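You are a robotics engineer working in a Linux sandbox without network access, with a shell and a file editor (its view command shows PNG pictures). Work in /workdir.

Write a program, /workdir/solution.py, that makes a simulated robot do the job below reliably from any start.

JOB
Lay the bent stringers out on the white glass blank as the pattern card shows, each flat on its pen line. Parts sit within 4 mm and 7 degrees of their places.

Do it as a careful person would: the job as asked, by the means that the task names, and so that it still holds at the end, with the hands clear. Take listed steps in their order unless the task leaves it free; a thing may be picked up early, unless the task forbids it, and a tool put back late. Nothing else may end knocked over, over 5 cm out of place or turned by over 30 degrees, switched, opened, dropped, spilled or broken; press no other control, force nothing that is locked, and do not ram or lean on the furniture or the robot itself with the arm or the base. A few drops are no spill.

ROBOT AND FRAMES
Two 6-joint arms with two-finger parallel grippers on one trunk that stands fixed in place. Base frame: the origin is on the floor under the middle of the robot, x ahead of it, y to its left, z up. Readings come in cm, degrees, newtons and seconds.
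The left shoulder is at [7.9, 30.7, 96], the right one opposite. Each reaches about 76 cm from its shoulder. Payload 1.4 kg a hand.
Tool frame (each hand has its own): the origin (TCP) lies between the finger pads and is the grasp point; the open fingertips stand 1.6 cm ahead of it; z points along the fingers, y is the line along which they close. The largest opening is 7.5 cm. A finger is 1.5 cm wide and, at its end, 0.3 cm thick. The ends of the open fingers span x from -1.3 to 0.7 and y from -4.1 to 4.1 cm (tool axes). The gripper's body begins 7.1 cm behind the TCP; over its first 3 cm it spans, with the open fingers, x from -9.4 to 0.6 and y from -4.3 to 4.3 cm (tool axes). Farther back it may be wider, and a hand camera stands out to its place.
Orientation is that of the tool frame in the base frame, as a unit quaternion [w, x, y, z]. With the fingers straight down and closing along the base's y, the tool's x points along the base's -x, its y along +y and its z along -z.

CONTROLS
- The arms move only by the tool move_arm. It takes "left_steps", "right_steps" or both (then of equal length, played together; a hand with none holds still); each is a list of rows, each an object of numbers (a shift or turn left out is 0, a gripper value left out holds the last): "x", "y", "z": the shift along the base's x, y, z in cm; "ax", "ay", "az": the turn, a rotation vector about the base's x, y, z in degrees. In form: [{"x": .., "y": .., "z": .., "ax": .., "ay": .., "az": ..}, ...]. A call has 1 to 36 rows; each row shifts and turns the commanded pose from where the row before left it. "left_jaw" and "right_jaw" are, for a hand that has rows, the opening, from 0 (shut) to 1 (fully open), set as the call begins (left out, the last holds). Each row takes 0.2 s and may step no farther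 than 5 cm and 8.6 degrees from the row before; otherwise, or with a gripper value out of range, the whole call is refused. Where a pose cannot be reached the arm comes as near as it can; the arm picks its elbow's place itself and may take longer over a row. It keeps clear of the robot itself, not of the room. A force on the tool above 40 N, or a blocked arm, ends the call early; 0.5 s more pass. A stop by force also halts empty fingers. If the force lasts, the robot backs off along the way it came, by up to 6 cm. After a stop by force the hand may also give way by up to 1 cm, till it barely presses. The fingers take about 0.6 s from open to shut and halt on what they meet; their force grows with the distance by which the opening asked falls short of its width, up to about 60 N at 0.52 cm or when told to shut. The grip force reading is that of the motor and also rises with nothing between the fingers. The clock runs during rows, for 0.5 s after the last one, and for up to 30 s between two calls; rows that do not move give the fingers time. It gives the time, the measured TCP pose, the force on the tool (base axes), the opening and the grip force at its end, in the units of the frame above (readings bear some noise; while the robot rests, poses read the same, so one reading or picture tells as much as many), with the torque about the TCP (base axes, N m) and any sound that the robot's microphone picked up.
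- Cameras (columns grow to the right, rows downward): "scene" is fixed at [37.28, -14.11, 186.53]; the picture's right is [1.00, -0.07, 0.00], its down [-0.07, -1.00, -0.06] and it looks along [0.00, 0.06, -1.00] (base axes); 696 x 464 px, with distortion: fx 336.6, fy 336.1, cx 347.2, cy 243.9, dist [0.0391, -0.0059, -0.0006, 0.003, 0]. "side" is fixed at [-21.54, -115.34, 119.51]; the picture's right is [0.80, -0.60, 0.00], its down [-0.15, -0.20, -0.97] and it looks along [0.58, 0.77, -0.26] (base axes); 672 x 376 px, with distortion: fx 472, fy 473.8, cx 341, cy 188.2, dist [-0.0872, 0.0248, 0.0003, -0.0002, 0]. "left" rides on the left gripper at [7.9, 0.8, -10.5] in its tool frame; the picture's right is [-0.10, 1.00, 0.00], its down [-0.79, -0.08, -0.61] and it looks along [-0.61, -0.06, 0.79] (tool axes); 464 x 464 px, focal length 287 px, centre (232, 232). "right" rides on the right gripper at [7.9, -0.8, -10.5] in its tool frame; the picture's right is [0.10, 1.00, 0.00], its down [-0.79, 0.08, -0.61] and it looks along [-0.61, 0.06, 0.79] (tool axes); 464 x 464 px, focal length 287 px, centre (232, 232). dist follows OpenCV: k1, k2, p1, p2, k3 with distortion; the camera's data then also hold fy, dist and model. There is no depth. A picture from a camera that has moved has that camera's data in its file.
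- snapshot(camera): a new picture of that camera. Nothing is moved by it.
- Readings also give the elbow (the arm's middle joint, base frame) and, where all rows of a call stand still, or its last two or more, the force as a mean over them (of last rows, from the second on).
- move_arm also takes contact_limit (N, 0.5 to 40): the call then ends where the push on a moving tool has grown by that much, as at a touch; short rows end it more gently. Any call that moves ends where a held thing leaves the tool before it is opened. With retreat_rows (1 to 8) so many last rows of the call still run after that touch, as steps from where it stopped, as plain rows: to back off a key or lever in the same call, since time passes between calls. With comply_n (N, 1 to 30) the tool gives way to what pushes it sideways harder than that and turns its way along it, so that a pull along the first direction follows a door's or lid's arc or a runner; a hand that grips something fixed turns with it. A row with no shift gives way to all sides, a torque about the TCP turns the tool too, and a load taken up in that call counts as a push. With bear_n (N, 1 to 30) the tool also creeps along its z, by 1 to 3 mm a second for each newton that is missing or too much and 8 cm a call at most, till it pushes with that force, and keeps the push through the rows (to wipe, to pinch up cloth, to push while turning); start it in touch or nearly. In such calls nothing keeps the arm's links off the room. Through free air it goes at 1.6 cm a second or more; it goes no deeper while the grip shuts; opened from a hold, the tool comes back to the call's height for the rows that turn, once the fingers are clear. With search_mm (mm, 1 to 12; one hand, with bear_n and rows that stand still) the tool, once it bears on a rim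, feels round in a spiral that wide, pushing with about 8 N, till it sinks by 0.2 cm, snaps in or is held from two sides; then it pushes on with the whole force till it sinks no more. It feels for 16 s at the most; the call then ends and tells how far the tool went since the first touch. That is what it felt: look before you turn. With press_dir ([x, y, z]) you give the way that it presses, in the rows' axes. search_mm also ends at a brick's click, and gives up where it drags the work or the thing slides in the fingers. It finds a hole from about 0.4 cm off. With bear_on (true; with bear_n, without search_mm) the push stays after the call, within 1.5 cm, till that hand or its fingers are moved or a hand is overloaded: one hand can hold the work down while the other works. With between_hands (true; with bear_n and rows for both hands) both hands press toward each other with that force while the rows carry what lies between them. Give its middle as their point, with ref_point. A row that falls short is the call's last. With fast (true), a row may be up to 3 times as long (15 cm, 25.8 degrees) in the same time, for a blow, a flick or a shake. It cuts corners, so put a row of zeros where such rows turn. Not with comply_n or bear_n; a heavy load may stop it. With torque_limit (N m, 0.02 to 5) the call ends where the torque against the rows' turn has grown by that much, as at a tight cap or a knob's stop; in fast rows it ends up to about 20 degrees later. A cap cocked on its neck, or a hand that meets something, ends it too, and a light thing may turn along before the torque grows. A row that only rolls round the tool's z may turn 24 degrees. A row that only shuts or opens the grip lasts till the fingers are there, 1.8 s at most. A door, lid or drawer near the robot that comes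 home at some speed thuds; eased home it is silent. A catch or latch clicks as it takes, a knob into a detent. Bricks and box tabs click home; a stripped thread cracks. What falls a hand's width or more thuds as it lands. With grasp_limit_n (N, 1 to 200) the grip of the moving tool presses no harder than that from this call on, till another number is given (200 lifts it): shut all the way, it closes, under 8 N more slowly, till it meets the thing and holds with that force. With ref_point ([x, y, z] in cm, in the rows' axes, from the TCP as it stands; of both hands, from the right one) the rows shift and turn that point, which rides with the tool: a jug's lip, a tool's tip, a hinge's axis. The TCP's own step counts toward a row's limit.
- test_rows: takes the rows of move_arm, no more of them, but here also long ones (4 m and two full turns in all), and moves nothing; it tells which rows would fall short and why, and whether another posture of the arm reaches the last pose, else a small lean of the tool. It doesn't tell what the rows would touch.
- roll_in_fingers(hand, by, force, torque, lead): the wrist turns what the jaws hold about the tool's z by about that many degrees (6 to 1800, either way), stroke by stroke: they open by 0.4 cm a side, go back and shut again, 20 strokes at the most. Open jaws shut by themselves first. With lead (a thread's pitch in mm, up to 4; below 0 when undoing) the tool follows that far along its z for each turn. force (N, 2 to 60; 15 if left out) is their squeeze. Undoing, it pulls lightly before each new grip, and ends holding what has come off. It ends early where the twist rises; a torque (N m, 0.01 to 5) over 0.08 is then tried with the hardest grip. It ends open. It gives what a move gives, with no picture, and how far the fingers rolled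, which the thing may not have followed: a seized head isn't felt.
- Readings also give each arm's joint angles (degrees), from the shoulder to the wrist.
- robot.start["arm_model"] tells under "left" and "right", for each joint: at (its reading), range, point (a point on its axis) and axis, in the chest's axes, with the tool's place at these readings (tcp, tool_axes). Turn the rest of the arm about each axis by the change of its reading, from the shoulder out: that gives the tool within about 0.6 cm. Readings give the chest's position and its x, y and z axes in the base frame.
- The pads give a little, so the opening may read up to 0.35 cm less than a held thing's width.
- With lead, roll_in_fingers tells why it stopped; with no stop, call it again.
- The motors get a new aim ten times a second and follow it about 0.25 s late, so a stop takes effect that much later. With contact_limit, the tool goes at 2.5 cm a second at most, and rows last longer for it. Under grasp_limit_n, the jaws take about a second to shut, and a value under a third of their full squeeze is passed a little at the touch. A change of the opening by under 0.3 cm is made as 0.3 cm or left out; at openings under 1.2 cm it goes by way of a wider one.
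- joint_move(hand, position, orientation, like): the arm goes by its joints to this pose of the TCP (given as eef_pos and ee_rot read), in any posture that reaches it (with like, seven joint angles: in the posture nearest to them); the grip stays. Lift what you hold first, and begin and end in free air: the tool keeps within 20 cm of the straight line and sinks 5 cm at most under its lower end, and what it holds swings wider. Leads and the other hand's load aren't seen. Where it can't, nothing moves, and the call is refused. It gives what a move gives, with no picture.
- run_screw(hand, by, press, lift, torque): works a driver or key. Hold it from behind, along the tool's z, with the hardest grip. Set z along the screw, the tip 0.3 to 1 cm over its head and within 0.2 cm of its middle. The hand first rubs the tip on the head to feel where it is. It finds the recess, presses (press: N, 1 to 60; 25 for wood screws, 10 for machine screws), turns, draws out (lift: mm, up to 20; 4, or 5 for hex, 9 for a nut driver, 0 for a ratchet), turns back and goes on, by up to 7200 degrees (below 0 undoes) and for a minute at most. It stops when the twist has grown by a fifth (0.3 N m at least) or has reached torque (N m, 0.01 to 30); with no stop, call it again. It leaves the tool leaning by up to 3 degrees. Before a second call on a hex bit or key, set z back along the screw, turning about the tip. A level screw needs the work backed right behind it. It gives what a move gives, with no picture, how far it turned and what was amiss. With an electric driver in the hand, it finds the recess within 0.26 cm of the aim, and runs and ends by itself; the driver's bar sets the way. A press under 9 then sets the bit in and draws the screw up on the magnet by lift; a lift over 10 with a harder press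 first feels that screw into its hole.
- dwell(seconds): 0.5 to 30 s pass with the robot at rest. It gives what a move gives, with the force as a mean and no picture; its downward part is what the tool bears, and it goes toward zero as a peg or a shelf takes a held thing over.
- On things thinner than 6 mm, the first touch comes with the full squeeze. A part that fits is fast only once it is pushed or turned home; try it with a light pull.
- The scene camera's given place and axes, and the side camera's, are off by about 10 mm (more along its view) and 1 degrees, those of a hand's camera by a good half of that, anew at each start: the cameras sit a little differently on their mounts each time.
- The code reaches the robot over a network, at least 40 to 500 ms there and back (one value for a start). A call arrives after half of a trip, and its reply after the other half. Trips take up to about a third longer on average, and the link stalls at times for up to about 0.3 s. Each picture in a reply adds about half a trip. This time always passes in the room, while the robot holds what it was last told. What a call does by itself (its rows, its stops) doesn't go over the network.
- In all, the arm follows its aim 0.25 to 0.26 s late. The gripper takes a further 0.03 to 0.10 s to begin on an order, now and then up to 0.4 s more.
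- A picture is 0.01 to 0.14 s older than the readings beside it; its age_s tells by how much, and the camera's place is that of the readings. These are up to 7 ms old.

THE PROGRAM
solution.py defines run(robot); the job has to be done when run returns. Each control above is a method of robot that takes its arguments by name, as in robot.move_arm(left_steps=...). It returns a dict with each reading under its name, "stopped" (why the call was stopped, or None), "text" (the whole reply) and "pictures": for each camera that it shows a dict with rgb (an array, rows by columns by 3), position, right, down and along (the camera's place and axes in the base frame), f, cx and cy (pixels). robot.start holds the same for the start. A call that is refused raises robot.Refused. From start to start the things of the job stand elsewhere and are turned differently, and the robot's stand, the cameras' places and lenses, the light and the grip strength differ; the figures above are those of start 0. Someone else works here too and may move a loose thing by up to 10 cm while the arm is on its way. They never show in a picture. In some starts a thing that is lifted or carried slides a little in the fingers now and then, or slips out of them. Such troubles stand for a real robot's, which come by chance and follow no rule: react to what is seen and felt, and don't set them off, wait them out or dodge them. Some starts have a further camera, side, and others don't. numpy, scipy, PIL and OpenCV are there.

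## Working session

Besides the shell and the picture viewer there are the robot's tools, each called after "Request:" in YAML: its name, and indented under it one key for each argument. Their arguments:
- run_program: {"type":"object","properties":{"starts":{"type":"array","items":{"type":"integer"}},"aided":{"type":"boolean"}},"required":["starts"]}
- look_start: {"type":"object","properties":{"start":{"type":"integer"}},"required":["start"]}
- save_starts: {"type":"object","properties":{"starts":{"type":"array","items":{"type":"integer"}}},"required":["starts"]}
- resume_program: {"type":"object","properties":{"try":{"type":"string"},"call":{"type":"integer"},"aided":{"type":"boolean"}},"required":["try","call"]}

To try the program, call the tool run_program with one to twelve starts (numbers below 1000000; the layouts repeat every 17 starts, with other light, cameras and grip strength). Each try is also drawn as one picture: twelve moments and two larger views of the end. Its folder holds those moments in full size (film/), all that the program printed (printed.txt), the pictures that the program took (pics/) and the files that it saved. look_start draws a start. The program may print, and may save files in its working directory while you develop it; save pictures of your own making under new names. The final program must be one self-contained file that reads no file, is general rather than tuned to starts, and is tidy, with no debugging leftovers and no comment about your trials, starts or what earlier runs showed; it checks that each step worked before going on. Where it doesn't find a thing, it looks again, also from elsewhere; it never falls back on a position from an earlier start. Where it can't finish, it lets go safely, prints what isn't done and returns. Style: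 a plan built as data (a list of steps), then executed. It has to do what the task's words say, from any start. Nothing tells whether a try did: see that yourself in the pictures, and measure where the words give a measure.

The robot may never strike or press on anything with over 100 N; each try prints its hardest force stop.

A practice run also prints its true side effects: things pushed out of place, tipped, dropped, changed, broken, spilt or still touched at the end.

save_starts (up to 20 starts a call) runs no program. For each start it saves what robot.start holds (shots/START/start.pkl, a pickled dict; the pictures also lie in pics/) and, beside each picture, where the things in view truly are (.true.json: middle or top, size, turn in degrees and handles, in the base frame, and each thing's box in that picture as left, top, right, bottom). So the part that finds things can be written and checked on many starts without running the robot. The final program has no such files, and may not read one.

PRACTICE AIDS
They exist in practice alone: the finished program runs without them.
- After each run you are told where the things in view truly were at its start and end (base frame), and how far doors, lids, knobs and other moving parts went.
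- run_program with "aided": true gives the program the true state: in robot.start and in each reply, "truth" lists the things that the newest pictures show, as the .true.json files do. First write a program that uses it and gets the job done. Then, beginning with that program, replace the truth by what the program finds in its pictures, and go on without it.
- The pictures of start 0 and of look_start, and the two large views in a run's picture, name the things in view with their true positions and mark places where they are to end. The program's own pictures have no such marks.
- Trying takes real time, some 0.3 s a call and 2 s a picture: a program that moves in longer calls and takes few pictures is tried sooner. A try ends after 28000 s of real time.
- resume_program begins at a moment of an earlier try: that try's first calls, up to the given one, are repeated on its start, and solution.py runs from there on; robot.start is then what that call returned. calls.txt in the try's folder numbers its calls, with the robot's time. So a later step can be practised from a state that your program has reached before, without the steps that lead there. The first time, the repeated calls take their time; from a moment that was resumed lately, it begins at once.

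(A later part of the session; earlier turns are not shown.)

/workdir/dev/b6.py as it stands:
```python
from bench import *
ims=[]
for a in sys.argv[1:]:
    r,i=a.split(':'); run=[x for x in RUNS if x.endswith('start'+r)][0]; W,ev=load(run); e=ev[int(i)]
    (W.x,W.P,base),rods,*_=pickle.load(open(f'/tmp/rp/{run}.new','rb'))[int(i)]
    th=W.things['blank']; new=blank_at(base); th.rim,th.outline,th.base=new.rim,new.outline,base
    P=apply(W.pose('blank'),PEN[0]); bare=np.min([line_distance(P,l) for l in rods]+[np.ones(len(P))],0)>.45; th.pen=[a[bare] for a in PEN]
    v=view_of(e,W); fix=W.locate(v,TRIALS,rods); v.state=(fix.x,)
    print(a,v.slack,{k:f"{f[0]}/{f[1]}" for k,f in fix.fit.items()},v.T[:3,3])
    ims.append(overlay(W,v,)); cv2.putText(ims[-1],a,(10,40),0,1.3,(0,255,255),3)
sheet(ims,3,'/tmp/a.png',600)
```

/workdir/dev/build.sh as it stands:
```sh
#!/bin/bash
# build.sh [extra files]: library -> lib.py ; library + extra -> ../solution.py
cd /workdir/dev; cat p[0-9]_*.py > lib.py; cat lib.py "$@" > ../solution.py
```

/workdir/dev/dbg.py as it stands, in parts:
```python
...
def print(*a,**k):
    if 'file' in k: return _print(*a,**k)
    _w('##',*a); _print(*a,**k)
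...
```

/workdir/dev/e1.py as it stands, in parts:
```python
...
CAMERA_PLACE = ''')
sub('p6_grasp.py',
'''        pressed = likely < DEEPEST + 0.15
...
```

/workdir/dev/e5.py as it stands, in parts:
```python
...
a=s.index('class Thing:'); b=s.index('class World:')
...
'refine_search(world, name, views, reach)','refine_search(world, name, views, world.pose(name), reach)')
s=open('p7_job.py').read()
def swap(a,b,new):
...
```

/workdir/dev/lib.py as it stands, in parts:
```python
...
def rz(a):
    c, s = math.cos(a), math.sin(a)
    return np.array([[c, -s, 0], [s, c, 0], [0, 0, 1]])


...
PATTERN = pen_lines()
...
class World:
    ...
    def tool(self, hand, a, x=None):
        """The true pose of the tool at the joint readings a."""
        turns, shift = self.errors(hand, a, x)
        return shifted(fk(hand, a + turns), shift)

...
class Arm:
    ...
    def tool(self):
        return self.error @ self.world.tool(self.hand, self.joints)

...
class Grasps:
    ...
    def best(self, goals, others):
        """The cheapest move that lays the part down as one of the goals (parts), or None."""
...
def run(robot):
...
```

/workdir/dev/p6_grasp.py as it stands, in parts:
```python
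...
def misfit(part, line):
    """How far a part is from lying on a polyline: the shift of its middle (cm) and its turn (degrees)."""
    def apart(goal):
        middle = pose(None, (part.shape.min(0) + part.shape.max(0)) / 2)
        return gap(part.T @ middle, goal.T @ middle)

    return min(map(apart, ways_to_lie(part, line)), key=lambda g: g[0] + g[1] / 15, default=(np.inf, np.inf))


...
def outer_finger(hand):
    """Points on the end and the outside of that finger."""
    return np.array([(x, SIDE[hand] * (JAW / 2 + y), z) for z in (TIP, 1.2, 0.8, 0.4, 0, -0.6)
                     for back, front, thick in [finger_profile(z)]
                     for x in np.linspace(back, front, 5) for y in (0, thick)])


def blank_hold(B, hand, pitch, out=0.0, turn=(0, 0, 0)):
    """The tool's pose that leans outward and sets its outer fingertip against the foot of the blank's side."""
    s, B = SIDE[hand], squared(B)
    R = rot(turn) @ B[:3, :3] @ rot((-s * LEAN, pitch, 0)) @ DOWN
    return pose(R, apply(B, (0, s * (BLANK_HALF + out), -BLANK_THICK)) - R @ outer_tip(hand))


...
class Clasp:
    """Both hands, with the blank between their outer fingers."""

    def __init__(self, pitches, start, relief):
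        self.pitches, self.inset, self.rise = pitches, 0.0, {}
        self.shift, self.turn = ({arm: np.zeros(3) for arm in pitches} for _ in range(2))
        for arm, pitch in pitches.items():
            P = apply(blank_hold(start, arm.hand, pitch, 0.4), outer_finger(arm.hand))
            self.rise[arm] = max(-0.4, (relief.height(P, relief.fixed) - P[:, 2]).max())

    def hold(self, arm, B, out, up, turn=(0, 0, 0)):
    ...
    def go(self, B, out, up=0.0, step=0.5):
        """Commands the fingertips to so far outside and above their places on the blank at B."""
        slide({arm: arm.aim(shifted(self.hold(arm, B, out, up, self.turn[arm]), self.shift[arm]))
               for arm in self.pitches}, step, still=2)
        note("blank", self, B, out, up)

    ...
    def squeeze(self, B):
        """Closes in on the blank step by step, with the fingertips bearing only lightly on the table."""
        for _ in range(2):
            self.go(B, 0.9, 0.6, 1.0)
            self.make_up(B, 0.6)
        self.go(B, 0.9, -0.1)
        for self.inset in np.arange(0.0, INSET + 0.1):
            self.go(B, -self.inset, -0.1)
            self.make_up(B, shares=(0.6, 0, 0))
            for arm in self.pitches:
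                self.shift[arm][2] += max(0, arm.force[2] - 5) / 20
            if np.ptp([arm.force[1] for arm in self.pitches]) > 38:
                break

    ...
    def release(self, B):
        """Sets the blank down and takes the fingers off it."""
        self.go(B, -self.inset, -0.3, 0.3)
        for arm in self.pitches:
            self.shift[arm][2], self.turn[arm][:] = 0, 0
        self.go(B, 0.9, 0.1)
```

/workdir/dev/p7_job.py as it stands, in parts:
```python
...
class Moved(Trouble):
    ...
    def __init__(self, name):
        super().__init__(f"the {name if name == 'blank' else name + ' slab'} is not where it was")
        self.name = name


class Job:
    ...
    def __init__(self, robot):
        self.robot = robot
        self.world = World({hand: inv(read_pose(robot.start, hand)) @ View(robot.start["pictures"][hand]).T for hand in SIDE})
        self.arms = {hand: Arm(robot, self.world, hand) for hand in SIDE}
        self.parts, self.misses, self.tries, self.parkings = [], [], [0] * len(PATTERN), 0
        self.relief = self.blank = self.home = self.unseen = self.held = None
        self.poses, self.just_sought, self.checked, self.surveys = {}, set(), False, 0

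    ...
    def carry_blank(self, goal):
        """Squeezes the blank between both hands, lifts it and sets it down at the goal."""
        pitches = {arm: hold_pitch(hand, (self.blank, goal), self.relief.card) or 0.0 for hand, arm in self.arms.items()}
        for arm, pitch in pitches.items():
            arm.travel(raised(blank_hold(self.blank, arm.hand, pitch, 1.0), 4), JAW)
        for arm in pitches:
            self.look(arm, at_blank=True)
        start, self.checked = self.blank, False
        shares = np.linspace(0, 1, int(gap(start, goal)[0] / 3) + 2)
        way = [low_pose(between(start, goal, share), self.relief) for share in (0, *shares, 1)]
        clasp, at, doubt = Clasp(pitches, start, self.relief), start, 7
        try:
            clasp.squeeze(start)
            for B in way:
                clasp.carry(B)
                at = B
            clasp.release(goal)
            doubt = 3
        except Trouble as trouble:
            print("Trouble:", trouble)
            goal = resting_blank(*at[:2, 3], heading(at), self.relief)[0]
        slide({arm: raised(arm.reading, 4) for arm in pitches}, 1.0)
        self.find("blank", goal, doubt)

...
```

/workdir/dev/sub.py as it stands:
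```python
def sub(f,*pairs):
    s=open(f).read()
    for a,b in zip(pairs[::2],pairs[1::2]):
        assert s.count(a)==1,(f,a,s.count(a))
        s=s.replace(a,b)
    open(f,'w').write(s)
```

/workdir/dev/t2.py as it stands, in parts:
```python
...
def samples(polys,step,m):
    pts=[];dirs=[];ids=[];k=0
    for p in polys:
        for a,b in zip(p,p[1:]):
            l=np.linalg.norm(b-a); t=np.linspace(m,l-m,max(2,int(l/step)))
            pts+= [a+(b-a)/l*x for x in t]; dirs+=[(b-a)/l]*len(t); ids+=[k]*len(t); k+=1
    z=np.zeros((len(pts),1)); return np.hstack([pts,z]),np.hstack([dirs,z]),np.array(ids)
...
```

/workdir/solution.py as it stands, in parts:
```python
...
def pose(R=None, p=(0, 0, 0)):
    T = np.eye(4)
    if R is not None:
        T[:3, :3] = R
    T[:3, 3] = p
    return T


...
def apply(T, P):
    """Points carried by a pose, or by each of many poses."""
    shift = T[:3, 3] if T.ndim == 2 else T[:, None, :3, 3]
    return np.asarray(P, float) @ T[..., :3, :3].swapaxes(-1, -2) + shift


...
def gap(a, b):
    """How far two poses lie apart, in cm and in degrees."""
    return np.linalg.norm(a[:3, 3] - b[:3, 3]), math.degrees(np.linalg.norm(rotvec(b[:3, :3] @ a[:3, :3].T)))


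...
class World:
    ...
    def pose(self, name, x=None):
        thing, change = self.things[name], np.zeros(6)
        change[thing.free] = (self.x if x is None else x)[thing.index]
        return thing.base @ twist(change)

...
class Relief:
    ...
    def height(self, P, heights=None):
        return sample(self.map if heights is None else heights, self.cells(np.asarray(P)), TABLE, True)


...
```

```bash
cd /workdir/dev; python b6.py 27:118 27:119 18:142 18:182 18:189 9:84
```

```text
27:118 1 {'left': '[0 0]/[0 0]', 'blank': '[21 59]/[21 86]', 'right': '[4 0]/[12 66]', 'mat': '[14  0]/[14  0]', 'card': '[0 0]/[0 0]'} [ 35.35 -27.63  92.74]
27:119 1 {'left': '[0 0]/[0 0]', 'blank': '[23 85]/[ 29 109]', 'right': '[31 20]/[31 21]', 'mat': '[22  0]/[22  0]', 'card': '[7 0]/[7 0]'} [ 43.46 -34.14  92.64]
18:142 1 {'left': '[0 0]/[0 0]', 'blank': '[0 1]/[0 9]', 'right': '[ 9 30]/[ 9 38]', 'mat': '[0 0]/[0 0]', 'card': '[0 0]/[5 0]'} [ 52.21 -41.38  95.03]
18:182 1 {'left': '[0 0]/[0 0]', 'blank': '[18 12]/[18 12]', 'right': '[ 7 60]/[ 8 61]', 'mat': '[8 0]/[8 0]', 'card': '[7 0]/[7 0]'} [28.98 -9.56 97.16]
18:189 1 {'left': '[0 0]/[0 0]', 'blank': '[0 0]/[0 0]', 'right': '[10 48]/[27 48]', 'mat': '[0 0]/[0 0]', 'card': '[2 0]/[5 0]'} [ 50.33 -38.46  96.98]
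9:84 1 {'left': '[0 0]/[0 0]', 'blank': '[0 0]/[0 0]', 'right': '[ 0 32]/[11 58]', 'mat': '[0 0]/[0 0]', 'card': '[0 0]/[0 0]'} [ 29.02 -57.85  97.55]
```

View /tmp/a.png

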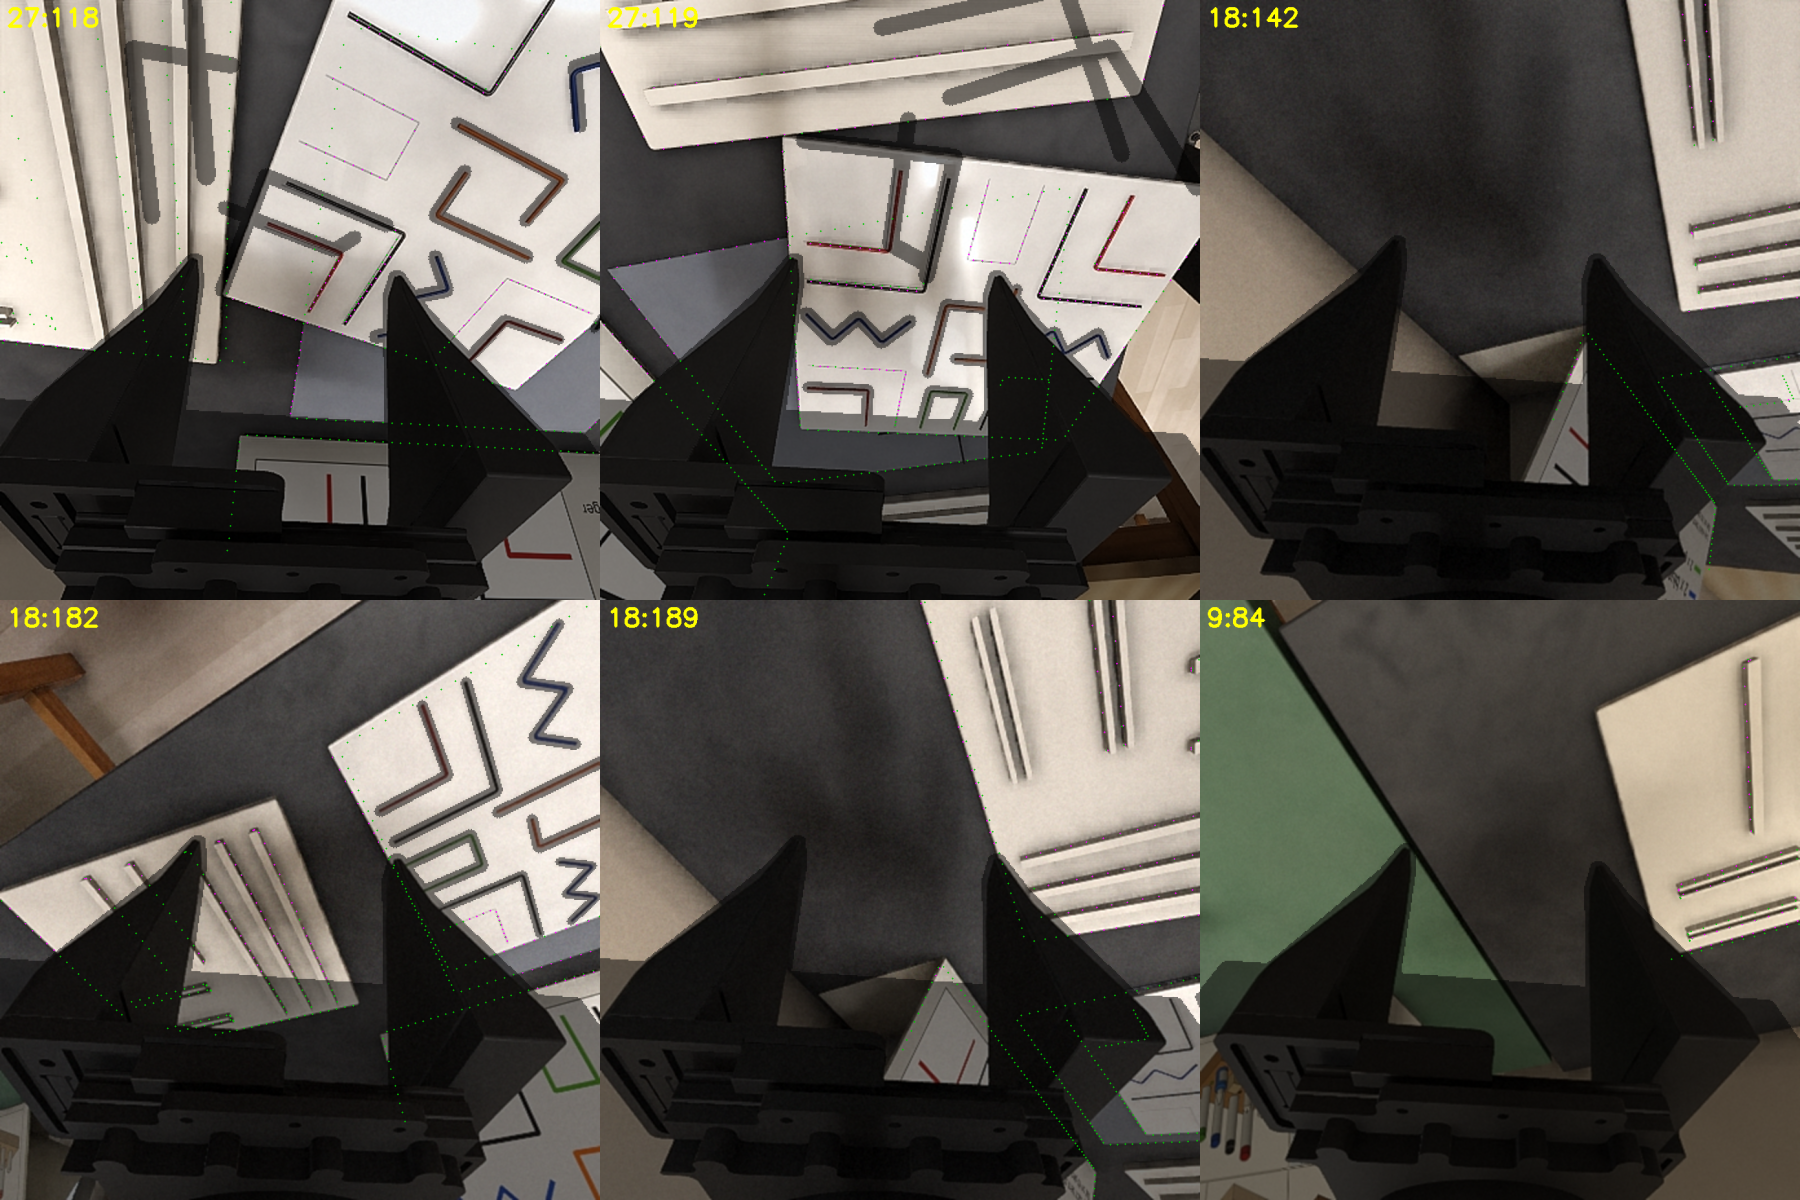

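Request:
run_program:
  starts: [38,42]

```text
start 38: the program ran to its end; ended at 648 s after 393 calls; force stops 0; side effects: none; picture: runs/024_start38/film.png
truly, at the start (base frame, cm): white glass blank middle [37.9, -0.6, 74.5], turned -93.0 degrees; long corner stringer middle [39.1, 13.1, 75.6], turned -44.0 degrees; long corner stringer middle [32.7, 23.9, 76.0], turned -93.0 degrees; long corner stringer middle [25.2, 5.5, 74.9], turned -120.0 degrees; long corner stringer middle [46.7, 32.2, 75.8], turned -48.0 degrees; hook stringer middle [32.1, 21.3, 75.8], turned -93.0 degrees; hook stringer middle [40.1, 20.9, 75.8], turned -93.0 degrees; short corner stringer middle [48.2, -30.4, 74.1], turned 125.0 degrees; short corner stringer middle [30.4, -3.5, 74.9], turned 180.0 degrees; short corner stringer middle [45.5, 6.2, 74.9], turned -126.0 degrees; short corner stringer middle [41.1, -28.3, 75.8], turned -33.0 degrees; square loop stringer middle [47.8, -13.4, 74.6], turned -123.0 degrees; square loop stringer middle [34.5, -1.0, 74.9], turned 87.0 degrees; zigzag stringer middle [39.4, -40.5, 75.8], turned -78.0 degrees; zigzag stringer middle [44.1, -39.5, 75.8], turned -78.0 degrees; ribbed cooling slab middle [38.2, 27.9, 74.8], turned -93.0 degrees
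truly, at the end (base frame, cm): white glass blank middle [37.9, -0.6, 74.5], turned -93.0 degrees; long corner stringer middle [31.1, 6.7, 74.9], turned 88.0 degrees; long corner stringer middle [30.6, -7.3, 74.9], turned 177.0 degrees; long corner stringer middle [45.2, 6.0, 74.9], turned -3.0 degrees; long corner stringer middle [44.6, -7.9, 74.9], turned -92.0 degrees; hook stringer middle [37.1, 0.3, 74.9], turned 177.0 degrees; hook stringer middle [38.7, -1.5, 74.9], turned -2.0 degrees; short corner stringer middle [29.3, -8.5, 74.9], turned 177.0 degrees; short corner stringer middle [45.8, -9.3, 74.9], turned -92.0 degrees; short corner stringer middle [46.3, 7.3, 74.9], turned -3.0 degrees; short corner stringer middle [30.1, 8.0, 74.9], turned 88.0 degrees; square loop stringer middle [29.9, -0.3, 74.9], turned 177.0 degrees; square loop stringer middle [46.0, -1.1, 74.9], turned -3.0 degrees; zigzag stringer middle [38.2, 6.5, 74.9], turned 88.0 degrees; zigzag stringer middle [37.4, -7.8, 74.9], turned -93.0 degrees; ribbed cooling slab middle [35.0, -36.4, 74.8], turned -78.0 degrees

start 42: the program ran to its end; ended at 1265 s after 669 calls; force stops 2, the hardest at 44 N; side effects: none; picture: runs/024_start42/film.png
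truly, at the start (base frame, cm): white glass blank middle [32.2, -12.6, 74.8], turned -64.0 degrees; long corner stringer middle [37.9, 6.1, 75.0], turned 63.0 degrees; long corner stringer middle [37.9, 3.1, 74.7], turned 170.0 degrees; long corner stringer middle [40.8, 20.7, 75.8], turned -45.0 degrees; hook stringer middle [26.7, 9.1, 75.8], turned -90.0 degrees; hook stringer middle [34.7, 9.1, 75.8], turned -90.0 degrees; short corner stringer middle [26.7, -50.1, 75.1], turned -28.0 degrees; short corner stringer middle [40.6, -40.1, 76.0], turned -47.0 degrees; short corner stringer middle [38.9, -35.7, 75.8], turned -28.0 degrees; square loop stringer middle [28.9, -52.0, 75.5], turned -69.0 degrees; zigzag stringer middle [38.2, -48.1, 75.8], turned -73.0 degrees; zigzag stringer middle [42.8, -46.7, 75.8], turned -73.0 degrees; ribbed cooling slab middle [33.5, -44.3, 74.8], turned -73.0 degrees; ribbed cooling slab middle [32.5, 16.0, 74.8], turned -90.0 degrees; pattern card middle [56.7, -12.5, 88.3], turned -90.0 degrees
truly, at the end (base frame, cm): white glass blank middle [32.5, -13.1, 74.5], turned -64.0 degrees; long corner stringer middle [41.8, -16.4, 74.9], turned -65.0 degrees; long corner stringer middle [29.1, -22.4, 74.9], turned -154.0 degrees; long corner stringer middle [23.1, -10.0, 74.9], turned 117.0 degrees; long corner stringer middle [35.7, -3.9, 74.9], turned 26.0 degrees; hook stringer middle [33.7, -13.5, 74.9], turned 26.0 degrees; hook stringer middle [31.2, -13.0, 74.9], turned -155.0 degrees; short corner stringer middle [21.6, -9.2, 74.9], turned 116.0 degrees; short corner stringer middle [43.4, -16.7, 74.9], turned -63.0 degrees; short corner stringer middle [36.2, -2.3, 74.9], turned 27.0 degrees; short corner stringer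 middle [28.7, -23.9, 74.9], turned -154.0 degrees; square loop stringer middle [25.3, -16.6, 74.9], turned -154.0 degrees; square loop stringer middle [39.8, -9.7, 74.9], turned 25.0 degrees; zigzag stringer middle [29.5, -6.7, 74.9], turned 116.0 degrees; zigzag stringer middle [35.6, -19.5, 74.9], turned -64.0 degrees; matchbox middle [28.0, 55.0, 74.9], turned -20.0 degrees
Trouble: the arm stopped: stopped in row 10 (left hand): the force on the tool passed its limit at 44 N (the readings are from after the stop); the commanded pose is now the measured one
Trouble: the arm stopped: stopped in row 1 (right hand): the force on the tool passed its limit at 40 N (the readings are from after the stop); the commanded pose is now the measured one
```

```bash
cd /workdir/dev; cat > lg.sh <<'E'
#!/bin/bash
# lg.sh run... : short log
for r in "$@"; do echo "== $r"; f=/workdir/runs/$r/debug.txt; echo "picks $(grep -c PICK $f) looks $(grep -c PARTS $f) hovers $(grep -c hover $f) weak $(grep -c weak $f)"; grep -B2 "##" $f | grep -v "^--\|STEP\|hover\|laid\|\] blank" | sed 's/the force on the tool.*//; s/ t=.*//; s/Trouble: the //; s/fingers do not hold the//; s/ stringer; they are//' | cut -c1-140; grep "CHECK\|END\|find \|short" $f | cut -c1-190; done
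E
chmod +x lg.sh; ./lg.sh 024_start38 024_start42; grep "\] blank\|##\|find\|STEP" ../runs/024_start42/debug.txt | cut -c1-170
```

```text
== 024_start38
picks 14 looks 2 hovers 35 weak 1
[2] STEP find the blank and the slabs
[391] CHECK 14 0:0.15/0 1:0.09/1 2:0.10/1 3:0.14/0 4:0.09/0 5:0.06/1 6:0.08/0 7:0.07/0 8:0.09/0 9:0.11/1 10:0.06/0 11:0.11/1 12:0.04/1 13:0.11/0
[393] END 14 [37.7  -0.7  74.96] t=579
== 024_start42
picks 18 looks 9 hovers 42 weak 1
[418] ## arm stopped: stopped in row 10 (left hand): 
[511] PARTS 14 4 gre[ 35.4 -14.2  74.5]1.00
[513] PICK v83 green [ 35.5 -14.3  74.4] ->11 right cost 0.2 open 1.7 pr True z [-0.02 -0.   -1.  ] share 0.98 moved 0.04 0.2
[518] ## arm stopped: stopped in row 1 (right hand): 
[2] STEP find the blank and the slabs
[433] find blank [32.08 14.44 76.3 ] 0.7483190192862788
[592] find blank [ 32.33 -13.06  74.8 ] 0.8962507835609451
[605] CHECK 12 0:0.13/1 1:0.22/1 2:0.13/0 3:0.20/1 4:0.11/1 5:0.16/0 6:0.23/0 7:0.24/0 9:0.18/1 11:0.13/0 12:0.02/0 13:0.17/0
[667] CHECK 14 0:0.14/1 1:0.22/1 2:0.13/1 3:0.20/1 4:0.12/1 5:0.15/0 6:0.23/0 7:0.23/0 8:0.07/1 9:0.18/1 10:0.10/0 11:0.13/0 12:0.03/0 13:0.16/0
[669] END 14 [ 32.38 -13.17  74.91] t=1317
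[0] STEP move the hands aside
[2] STEP find the blank and the slabs
[3] STEP survey the table
[64] STEP lay the stringers out
[331] STEP look again for missing stringers
[392] STEP fetch stringers from under the blank
[397] blank [ 31.8 -12.5  75.2] roll 0 out 0.9 | [-0.4  1.   0.6] [ 0. -0. -0.] F[-0. -0.  2.] | [ 0.2 -0.9  0.7] [-1.  0. -0.] F[ 0. -0.  1.] 
[398] blank [ 31.8 -12.5  75.2] roll 0 out 0.9 | [-0.4  0.9  0.6] [ 0. -0. -0.] F[-0.  1.  2.] | [ 0.3 -0.9  0.6] [-0.  0. -0.] F[-4.  0.  1.] 
[399] blank [ 31.8 -12.5  75.2] roll 0 out 0.9 | [-0.7  1.   0.1] [ 0.  1. -0.] F[-0.  5. 12.] | [ 0.3 -0.9  0. ] [ 0.  0. -0.] F[ 2. -0.  4.] 
[400] blank [ 31.8 -12.5  75.2] roll 0 out -0.0 | [-0.7  0.9 -0. ] [ 1.  2. -0.] F[-3. 14. 23.] | [ 0.3 -0.6 -0. ] [-1. -1.  1.] F[ 4. -6. 10.] 
[401] blank [ 31.8 -12.5  75.2] roll 0 out -1.0 | [ 0.1 -0.4  0.5] [-0. -0. -0.] F[1. 1. 1.] | [ 0.1 -0.1 -0. ] [-1. -1.  0.] F[-2. -4.  7.] 
[402] blank [ 31.8 -12.5  75.2] roll 0 out -2.0 | [ 0.1 -0.5  0.3] [ 1.  1. -0.] F[-3.  8.  4.] | [0. 0. 0.] [-2. -1.  0.] F[ 6. -9.  8.] 
[403] blank [ 31.8 -12.5  75.2] roll 0 out -3.0 | [ 0.1 -0.6  0.1] [ 2.  2. -0.] F[-4. 12. 14.] | [-0.1  0.1 -0. ] [-3. -1.  0.] F[  3. -13.  12.] 
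[404] blank [ 31.8 -12.5  75.2] roll 0 out -4.0 | [ 0.1 -0.6  0.1] [ 3.  2. -0.] F[-4. 18. 15.] | [-0.2  0.2 -0. ] [-3. -2.  0.] F[  4. -16.  13.] 
[405] blank [ 31.8 -12.5  75.2] roll 0 out -5.0 | [ 0.1 -0.7  0.1] [ 3.  1. -0.] F[-2. 19. 19.] | [-0.2  0.3  0. ] [-3. -2.  1.] F[  8. -18.  14.] 
[406] blank [ 31.8 -12.5  75.7] roll 0 out -5.0 | [ 0.  -0.5 -0.1] [3. 0. 0.] F[-0.  5. -3.] | [ 1.   1.1 -0.1] [ 1. -4.  1.] F[ 1. -9. -2.] 
[407] blank [ 31.8 -12.5  75.7] roll 0 out -5.0 | [-0.  -0.4 -0.2] [1. 0. 0.] F[-2.  6. -4.] | [ 0.3  0.8 -0.1] [ 1. -1.  0.] F[ 3. -8. -2.] 
[408] blank [31.8 -9.5 76.6] roll 5 out -5.0 | [ 0.1 -0.4 -0.3] [0. 0. 1.] F[-5.  7. -8.] | [-0.6  0.5  0. ] [ 0. -0.  1.] F[  2. -11.  -3.] 
[409] blank [31.9 -6.5 77. ] roll 6 out -5.0 | [ 0.1 -0.5 -0. ] [ 0. -0.  0.] F[-2.  6. -6.] | [-0.7  0.3  0.1] [-1.  0.  0.] F[  2. -11.  -3.] 
[410] blank [31.9 -3.5 77. ] roll 6 out -5.0 | [ 0.3 -0.4 -0.1] [ 1. -0.  0.] F[-0.  8. -6.] | [-0.5  0.5  0. ] [-0.  0. -1.] F[  0. -12.  -3.] 
[411] blank [31.9 -0.5 77. ] roll 6 out -5.0 | [ 0.2 -0.4 -0.1] [1. 0. 1.] F[-1.  8. -4.] | [-0.3  0.6 -0.1] [ 0.  0. -1.] F[  1. -13.  -3.] 
[412] blank [32.   2.5 77.4] roll 4 out -5.0 | [-0.4 -0.3 -0. ] [2. 2. 1.] F[-1. 10. -6.] | [-0.5  1.   0.2] [ 2.  1. -1.] F[  2. -14.  -4.] 
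[413] blank [32.   5.5 77.5] roll 3 out -5.0 | [ 0.3 -0.7  0.1] [1. 0. 0.] F[-2. 10. -6.] | [-0.2  0.3  0.1] [ 0.  0. -1.] F[  2. -15.  -2.] 
[414] blank [32.   8.5 77.7] roll 2 out -5.0 | [ 0.6 -0.8  0.1] [ 1. -1. -0.] F[-2. 11. -5.] | [-0.3  0.2 -0.1] [-1.  1. -1.] F[  1. -17.  -2.] 
[415] blank [32.1 11.4 78. ] roll -0 out -5.0 | [ 0.8 -0.7  0.1] [ 2. -1. -0.] F[-5. 13. -4.] | [-0.3  0.3 -0.1] [-1.  0. -1.] F[  1. -18.  -3.] 
[416] blank [32.1 14.4 78. ] roll 0 out -5.0 | [ 0.7 -0.7  0.2] [ 2. -1. -1.] F[-9. 12. -3.] | [-0.4  0.3 -0.1] [-1.  1. -1.] F[  0. -19.  -3.] 
[417] blank [32.1 14.4 78. ] roll 0 out -5.0 | [ 0.6 -0.6  0.2] [ 2. -1. -1.] F[-5. 13. -4.] | [-0.4  0.4 -0.1] [-1.  1. -1.] F[  1. -20.  -2.] 
[418] ## Trouble: the arm stopped: stopped in row 10 (left hand): the force on the tool passed its limit at 44 N (the readings are from after the stop); the commanded pos
[433] find blank [32.08 14.44 76.3 ] 0.7483190192862788
[518] ## Trouble: the arm stopped: stopped in row 1 (right hand): the force on the tool passed its limit at 40 N (the readings are from after the stop); the commanded pos
[549] STEP put the blank back
[554] blank [31.9 14.1 76.4] roll 0 out 0.9 | [-0.3  0.9  0.5] [ 1. -0. -1.] F[0. 1. 2.] | [ 0.4 -1.1  0.7] [-1. -0. -1.] F[-0.  0.  2.] 
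[555] blank [31.9 14.1 76.4] roll 0 out 0.9 | [-0.2  1.   0.4] [ 0. -0. -0.] F[-3. -2.  2.] | [ 0.3 -1.1  0.6] [-0.  0. -0.] F[-4. -3.  1.] 
[556] blank [31.9 14.1 76.4] roll 0 out 0.9 | [-0.5  0.9 -0. ] [-0.  0. -0.] F[-1.  0.  2.] | [ 0.5 -1.  -0.1] [-0.  0. -0.] F[0. 1. 1.] 
[557] blank [31.9 14.1 76.4] roll 0 out -0.0 | [-0.5  0.6 -0.1] [ 1.  1. -0.] F[-2.  8. 11.] | [-0.  -0.2 -0.2] [ 0. -0.  1.] F[-5. -4.  2.] 
[558] blank [31.9 14.1 76.4] roll 0 out -1.0 | [-0.5  0.5 -0.1] [ 3.  2. -0.] F[-0. 13. 14.] | [-0.1  0.5 -0.3] [-0. -0.  1.] F[-3. -5.  2.] 
[559] blank [31.9 14.1 76.4] roll 0 out -2.0 | [-0.1 -0.3  0.1] [1. 1. 0.] F[ 0. 10.  6.] | [-0.1  0.7 -0.5] [-2. -1. -0.] F[ 1. -6.  2.] 
[560] blank [31.9 14.1 76.4] roll 0 out -3.0 | [-0.1 -0.4  0.1] [3. 2. 0.] F[-6. 17. 16.] | [-0.2  0.8 -0.7] [-2. -1. -1.] F[ -2. -10.   2.] 
[561] blank [31.9 14.1 76.4] roll 0 out -4.0 | [-0.  -0.5  0.1] [ 3.  2. -0.] F[-7. 18. 10.] | [-0.4  1.  -0.9] [-3. -1. -1.] F[ 5. -9.  2.] 
[562] blank [31.9 14.1 76.4] roll 0 out -5.0 | [-0.  -0.6  0.1] [3. 2. 0.] F[-8. 24. 19.] | [-0.5  1.2 -1.2] [-3. -1. -0.] F[  3. -17.   6.] 
[563] blank [31.9 14.1 78. ] roll 0 out -5.0 | [ 0.9 -0.8 -0. ] [ 2. -1.  1.] F[-7. 10. -6.] | [ 0.   0.8 -2.2] [-2. -1. -1.] F[11. -8. -7.] 
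[564] blank [31.9 14.1 78. ] roll 0 out -5.0 | [ 0.8 -1.   0.1] [ 1. -1.  1.] F[-5. 12. -7.] | [ 0.1  0.6 -0.8] [-2. -1. -1.] F[  7. -11.  -7.] 
[565] blank [32.  11.1 78. ] roll -0 out -5.0 | [ 0.1 -0.9  0. ] [-0.  0. -0.] F[-3. 13. -5.] | [-0.6  0.7 -0. ] [-1. -0.  0.] F[11. -8. -5.] 
[566] blank [32.   8.1 77.7] roll 2 out -5.0 | [-0.1 -1.  -0. ] [-2.  1. -0.] F[-9. 14. -3.] | [-0.6  0.8  0. ] [-0. -0.  1.] F[  9. -10.  -6.] 
[567] blank [32.   5.2 77.5] roll 3 out -5.0 | [-0.  -0.6 -0.1] [-1.  1. -0.] F[-8. 13. -3.] | [-0.2  1.3  0.3] [ 1. -0.  1.] F[10. -9. -6.] 
[568] blank [32.   2.2 77.3] roll 5 out -5.0 | [ 0.3 -0.5 -0.2] [ 0.  0. -0.] F[-11.  14.  -2.] | [-0.3  1.2  0.2] [ 1. -0.  1.] F[ 10. -10.  -6.] 
[569] blank [32.  -0.7 77. ] roll 6 out -5.0 | [ 0.5 -0.6 -0.2] [-0. -1. -0.] F[-10.  14.  -4.] | [-0.   1.1  0.4] [ 1. -1.  1.] F[  9. -10.  -7.] 
[570] blank [32.  -3.7 77. ] roll 6 out -5.0 | [ 0.4 -0.6 -0.2] [-0. -0. -1.] F[-11.  14.  -3.] | [-0.2  1.   0.1] [ 1. -0.  1.] F[ 9. -9. -8.] 
[571] blank [32.  -6.6 77. ] roll 6 out -5.0 | [ 0.5 -0.6 -0.1] [-0. -0. -0.] F[-9. 14. -2.] | [-0.3  0.9  0.1] [ 1. -0.  1.] F[ 6. -9. -6.] 
[572] blank [32.1 -9.6 76.6] roll 5 out -5.0 | [ 0.4 -0.  -0.4] [ 2.  0. -0.] F[-8. 14. -2.] | [-0.6  1.4  0.4] [2. 1. 1.] F[ 5. -9. -6.] 
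[573] blank [ 32.1 -12.6  75.7] roll 0 out -5.0 | [ 0.4 -0.3 -0.4] [2. 0. 0.] F[-6. 11.  1.] | [-0.5  1.3  0.3] [ 1.  1. -1.] F[ 9. -8. -4.] 
[574] blank [ 32.1 -12.6  75.7] roll 0 out -5.0 | [ 0.4 -0.8 -0.2] [1. 0. 0.] F[-10.  14.  -2.] | [-0.4  0.8  0.1] [ 0.  1. -0.] F[ 4. -9. -3.] 
[575] blank [ 32.1 -12.6  74.8] roll 0 out -5.0 | [ 0.3 -0.9  0.4] [1. 1. 0.] F[-9. 26. 21.] | [-0.5  0.8  0.5] [ 0.  0. -0.] F[  4. -11.  15.] 
[576] blank [ 32.1 -12.6  74.8] roll 0 out 0.9 | [ 0.2 -0.6  0.3] [-0.  2. -1.] F[-4.  6.  9.] | [ 0.1 -1.   0.5] [ 3.  1. -2.] F[-2.  4.  7.] 
[592] find blank [ 32.33 -13.06  74.8 ] 0.8962507835609451
[592] STEP check the pattern
[654] STEP lay the stringers out
[654] STEP look again for missing stringers
[654] STEP fetch stringers from under the blank
[654] STEP put the blank back
[654] STEP check the pattern
```

```bash
cd /workdir/dev; cat > chk.py <<'E'
"""chk.py 'bx by bt, x y t, ...' : true misfit (cm/deg) of each listed part"""
import sys; from lib import *
def chk(s):
    A=[np.array(a.split(),float) for a in s.split(',')]; b=A[0]; best=None
    for q in (0,90):
        C=np.array([(l.min(0)+l.max(0))[:2]/2 for _,l in PATTERN])@rz(np.radians(b[2]+q))[:2,:2].T+b[:2]
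        D=np.linalg.norm(np.array(A[1:])[:,None,:2]-C,axis=2); i,j=linear_sum_assignment(D)
        if best is None or D[i,j].sum()<best[0].sum(): best=D[i,j],j,(np.array(A[1:])[:,:2]-C[j]).mean(0)
    t=[abs((a[2]-b[2]+45)%90-45) for a in A[1:]]
    print(len(t),'max %.2f cm %.0f deg |'%(best[0].max(),max(t)),' '.join(f'{k}:{d:.2f}' for k,d in sorted(zip(best[1],best[0]))),'mean',best[2].round(2))
for s in sys.argv[1:]: chk(s)
E
python chk.py "32.5 -13.1 -64,41.8 -16.4 -65,29.1 -22.4 -154,23.1 -10 117,35.7 -3.9 26,33.7 -13.5 26,31.2 -13 -155,21.6 -9.2 116,43.4 -16.7 -63,36.2 -2.3 27,28.7 -23.9 -154,25.3 -16.6 -154,39.8 -9.7 25,29.5 -6.7 116,35.6 -19.5 -64" "37.9 -.6 -93,31.1 6.7 88,30.6 -7.3 177,45.2 6 -3,44.6 -7.9 -92,37.1 .3 177,38.7 -1.5 -2,29.3 -8.5 177,45.8 -9.3 -92,46.3 7.3 -3,30.1 8 88,29.9 -.3 177,46 -1.1 -3,38.2 6.5 88,37.4 -7.8 -93"; cat r.py; python r.py 024_start42 right 513 519; sed -n '/PICK v83/,/STEP put/p' ../runs/024_start42/debug.txt | cut -c1-150; grep -A12 "STEP check" ../runs/024_start42/debug.txt | cut -c1-160 | head -30
```

```text
14 max 0.26 cm 1 deg | 0:0.10 1:0.19 2:0.16 3:0.18 4:0.13 5:0.14 6:0.19 7:0.17 8:0.15 9:0.26 10:0.17 11:0.09 12:0.09 13:0.09 mean [-0.02 -0.03]
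14 max 0.26 cm 1 deg | 0:0.09 1:0.16 2:0.06 3:0.26 4:0.18 5:0.04 6:0.09 7:0.14 8:0.08 9:0.08 10:0.12 11:0.15 12:0.08 13:0.12 mean [-0.02 -0.04]
from devlib import *
st,R=pickle.load(open('../runs/'+sys.argv[1]+'/replies.pkl','rb')); h=sys.argv[2]
for n in range(int(sys.argv[3]),int(sys.argv[4])+1):
    k,o,r,c=R[n-1]
    if k!='move_arm': print(n,k); continue
    rows=o.get(h+'_steps',[]); d=np.sum([[w[a] for a in ('x','y','z','ax','ay','az')] for w in rows],0) if rows else 0
    cmd=R[n][3][h] if n<len(R) else c[h]
    print(n,len(rows),'d',d,{a:round(b,2) for a,b in o.items() if 'steps' not in a},'\n     pos',np.array(r[h+'_eef_pos']),'cmd',cmd[:3,3],'dq',np.degrees(ik(h,cmd)[0]-ik(h,read_pose(r,h))[0]).round(1),'F',np.array(r[h+'_contact_force']).round(0),'w',r[h+'_width'],'q',np.array(r[h+'_joint angles']).round(0),r['stopped'] or '')
513 snapshot
514 2 d [0. 0. 0. 0. 0. 0.] {'grasp_limit_n': 200.0, 'right_jaw': np.float64(0.23)} 
     pos [ 35.61 -15.14  80.7 ] cmd [ 35.86 -15.39  80.35] dq [-0.4  0.6 -0.2 -0.5 -0.4 -0.1] F [-2. -2.  1.] w 1.72 q [ 24.  32.   0. 104.  44.  88.  16.] 
515 4 d [ 0.04 -0.04 -3.09 -0.16  0.02 -0.17] {} 
     pos [ 35.56 -15.18  77.63] cmd [ 35.9  -15.43  77.26] dq [-0.4  0.8 -0.4 -0.4 -0.5 -0.2] F [-2. -1.  2.] w 1.72 q [ 24.  36.   0. 106.  38.  88.  16.] 
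516 2 d [ 0.34 -0.25 -0.57 -0.44 -0.23 -0.56] {} 
     pos [ 35.81 -15.39  77.01] cmd [ 36.24 -15.67  76.68] dq [-0.3  0.8 -0.6 -0.3 -1.  -0.3] F [-1. -0.  1.] w 1.72 q [ 23.  37.   0. 106.  37.  88.  16.] 
517 4 d [ 0.09 -0.04 -1.35 -0.44 -0.23  0.02] {} 
     pos [ 35.89 -15.37  75.83] cmd [ 36.32 -15.71  75.34] dq [-0.2  0.8 -0.3 -0.9 -1.3 -0.3] F [2. 1. 6.] w 1.72 q [ 23.  39.   0. 106.  35.  88.  16.] 
518 2 d [0. 0. 0. 0. 0. 0.] {'grasp_limit_n': 18.0, 'right_jaw': 0.0} 
     pos [ 35.91 -15.28  75.87] cmd [ 35.91 -15.28  75.87] dq [0. 0. 0. 0. 0. 0.] F [0. 0. 3.] w 0.2 q [ 23.  39.   0. 106.  35.  89.  16.] stopped in row 1 (right hand): the force on the tool passed its limit at 40 N (the readings are from after the stop); the commanded pose is now the measured one
519 2 d [0. 0. 0. 0. 0. 0.] {'grasp_limit_n': 18.0, 'right_jaw': 0.17} 
     pos [ 35.94 -15.44  75.89] cmd [ 35.91 -15.28  75.87] dq [ 0.1  0.   0.  -0.2  0.3 -0.1] F [4. 0. 2.] w 1.29 q [ 23.  39.   0. 106.  35.  89.  16.] 
[513] PICK v83 green [ 35.5 -14.3  74.4] ->11 right cost 0.2 open 1.7 pr True z [-0.02 -0.   -1.  ] share 0.98 moved 0.04 0.2 t=934
[518] ## Trouble: the arm stopped: stopped in row 1 (right hand): the force on the tool passed its limit at 40 N (the readings are from after the stop
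[528] PARTS 14 4 gre[ 35.5 -14.1  74.4]1.00
[530] PICK v88 green [ 35.6 -14.2  74.4] ->11 right cost 0.4 open 1.7 pr True z [-0.02 -0.   -1.  ] share 0.98 moved 0.08 0.7 t=950
[535]   shut w 0.20 off [ 0.13 -0.09  0.04] F [4. 1. 9.]
[539]   hover v89 share 0.96 off [-0.3  -0.15  2.09] ang 1.7 grip [-0.12 -1.4   1.43] n [ 0.01 -0.03 -1.  ] F [-2. -2.  2.] sl 1 [24  5]/[25  5]
[544]   hover v90 share 0.96 off [ 0.13 -0.03 -0.09] ang 1.2 grip [-0.11 -1.39  1.47] n [ 0.01 -0.05 -1.  ] F [0. 1. 1.] sl 1 [24  0]/[24  0]
[549]   laid v91 share 0.98 [0.08 0.13] 14
[549] STEP put the blank back
[592] STEP check the pattern
[605] PARTS 14 6 
[605] CHECK 12 0:0.13/1 1:0.22/1 2:0.13/0 3:0.20/1 4:0.11/1 5:0.16/0 6:0.23/0 7:0.24/0 9:0.18/1 11:0.13/0 12:0.02/0 13:0.17/0
[608] PICK v106 green [39.4 -9.7 74.9] ->8 right cost 0.4 open 1.7 pr True z [ 0.14  0.07 -0.99] share 0.98 moved 0.01 0.4 t=1233
[613]   shut w 0.20 off [0.06 0.06 0.09] F [-2.  0.  7.]
[617]   hover v107 share 0.97 off [0.02 0.18 2.05] ang 1.0 grip [0.12 1.39 1.57] n [0.16 0.01 0.99] F [-0.  0.  1.] sl 1 [38 21]/[38 21]
[621]   hover v108 share 0.97 off [ 0.06 -0.09 -0.09] ang 0.8 grip [0.14 1.4  1.53] n [0.16 0.03 0.99] F [-1. -1.  0.] sl 1 [31  3]/[31  3]
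[626]   laid v109 share 0.98 [0.05 0.44] 13
[629] PICK v110 blue [29.5 -5.1 75.1] ->10 left cost 0.6 open 1.7 pr True z [ 0.15 -0.03 -0.99] share 0.97 moved 0.00 0.4 t=1264
[636]   shut w 0.20 off [ 0.17 -0.07  0.02] F [-4.  6.  5.]
[640]   hover v111 share 0.96 off [0.22 0.01 2.21] ang 1.4 grip [1.77 1.96 1.26] n [-0.19  0.01 -0.98] F [0. 1. 1.] sl 1 [30 18]/[36 18]
[645]   hover v112 share 0.96 off [ 0.03 -0.19 -0.  ] ang 0.4 grip [1.81 1.97 1.22] n [-0.2  -0.   -0.98] F [-3.  5.  1.] sl 1 [35  0]/[35  0]
[649]   hover v113 share 0.96 off [ 0.09 -0.03 -0.07] ang 1.4 grip [1.8  1.96 1.18] n [-0.19 -0.03 -0.98] F [ 1. -2.  0.] sl 1 [36  0]/[37  0]
--
[654] STEP check the pattern
[667] PARTS 14 6 
[667] CHECK 14 0:0.14/1 1:0.22/1 2:0.13/1 3:0.20/1 4:0.12/1 5:0.15/0 6:0.23/0 7:0.23/0 8:0.07/1 9:0.18/1 10:0.10/0 11:0.13/0 12:0.03/0 13:0.16/0
[669] END 14 [ 32.38 -13.17  74.91] t=1317
```

```bash
cd /workdir/dev; cat > e7.py <<'E'
from sub import sub
sub('p6_grasp.py',
'''        """Sets the blank down and takes the fingers off it."""
        self.go(B, -self.inset, -0.3, 0.3)
        for arm in self.pitches:
            self.shift[arm][2], self.turn[arm][:] = 0, 0
''','''        """Lowers each hand till it bears on something, and takes the fingers off the blank."""
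        for up in (0.7, 0.4, 0.1, -0.2):
            self.go(B, -self.inset, up, 0.3)
            for arm in self.pitches:
                self.shift[arm][2] += 0.3 * (arm.force[2] > 4)
        self.set_off(B)
        for arm in self.pitches:
            self.shift[arm][2], self.turn[arm][:] = 0, 0
''',
'''        self.pitches, self.inset, self.rise = pitches, 0.0, {}
        self.shift, self.turn = ({arm: np.zeros(3) for arm in pitches} for _ in range(2))
        for arm, pitch in pitches.items():
            P = apply(blank_hold(start, arm.hand, pitch, 0.4), outer_finger(arm.hand))
            self.rise[arm] = max(-0.4, (relief.height(P, relief.fixed) - P[:, 2]).max())
''','''        self.pitches, self.relief, self.inset, self.rise = pitches, relief, 0.0, {}
        self.shift, self.turn = ({arm: np.zeros(3) for arm in pitches} for _ in range(2))

    def set_off(self, B):
        """Works out how far above the blank's foot the fingertips come to stand beside it at B."""
        for arm, pitch in self.pitches.items():
            P = apply(blank_hold(B, arm.hand, pitch, 0.4), outer_finger(arm.hand))
            self.rise[arm] = max(-0.4, (self.relief.height(P, self.relief.fixed) - P[:, 2]).max())
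''','def __init__(self, pitches, start, relief):','def __init__(self, pitches, relief):',
'''        for _ in range(2):
            self.go(B, 0.9, 0.6, 1.0)
''','''        self.set_off(B)
        for _ in range(2):
            self.go(B, 0.9, 0.6, 1.0)
''',
'''    """How far a part is from lying on a polyline: the shift of its middle (cm) and its turn (degrees)."""
    def apart(goal):
        middle = pose(None, (part.shape.min(0) + part.shape.max(0)) / 2)
        return gap(part.T @ middle, goal.T @ middle)
''','''    """How far a part is from lying on a polyline: the shift of its middle (cm) and its turn (degrees)."""
    def apart(goal):
        middles = [(part.shape.min(0) + part.shape.max(0)) / 2, part.samples.mean(0)]
        return np.linalg.norm(apply(part.T, middles) - apply(goal.T, middles), axis=1).max(), gap(part.T, goal.T)[1]
''')
sub('p7_job.py','Clasp(pitches, start, self.relief)','Clasp(pitches, self.relief)')
E
python e7.py && ./build.sh dbg.py && python -c "import lib"; cp ../solution.py bak/solution_025.py
```

```text
(no output)
```

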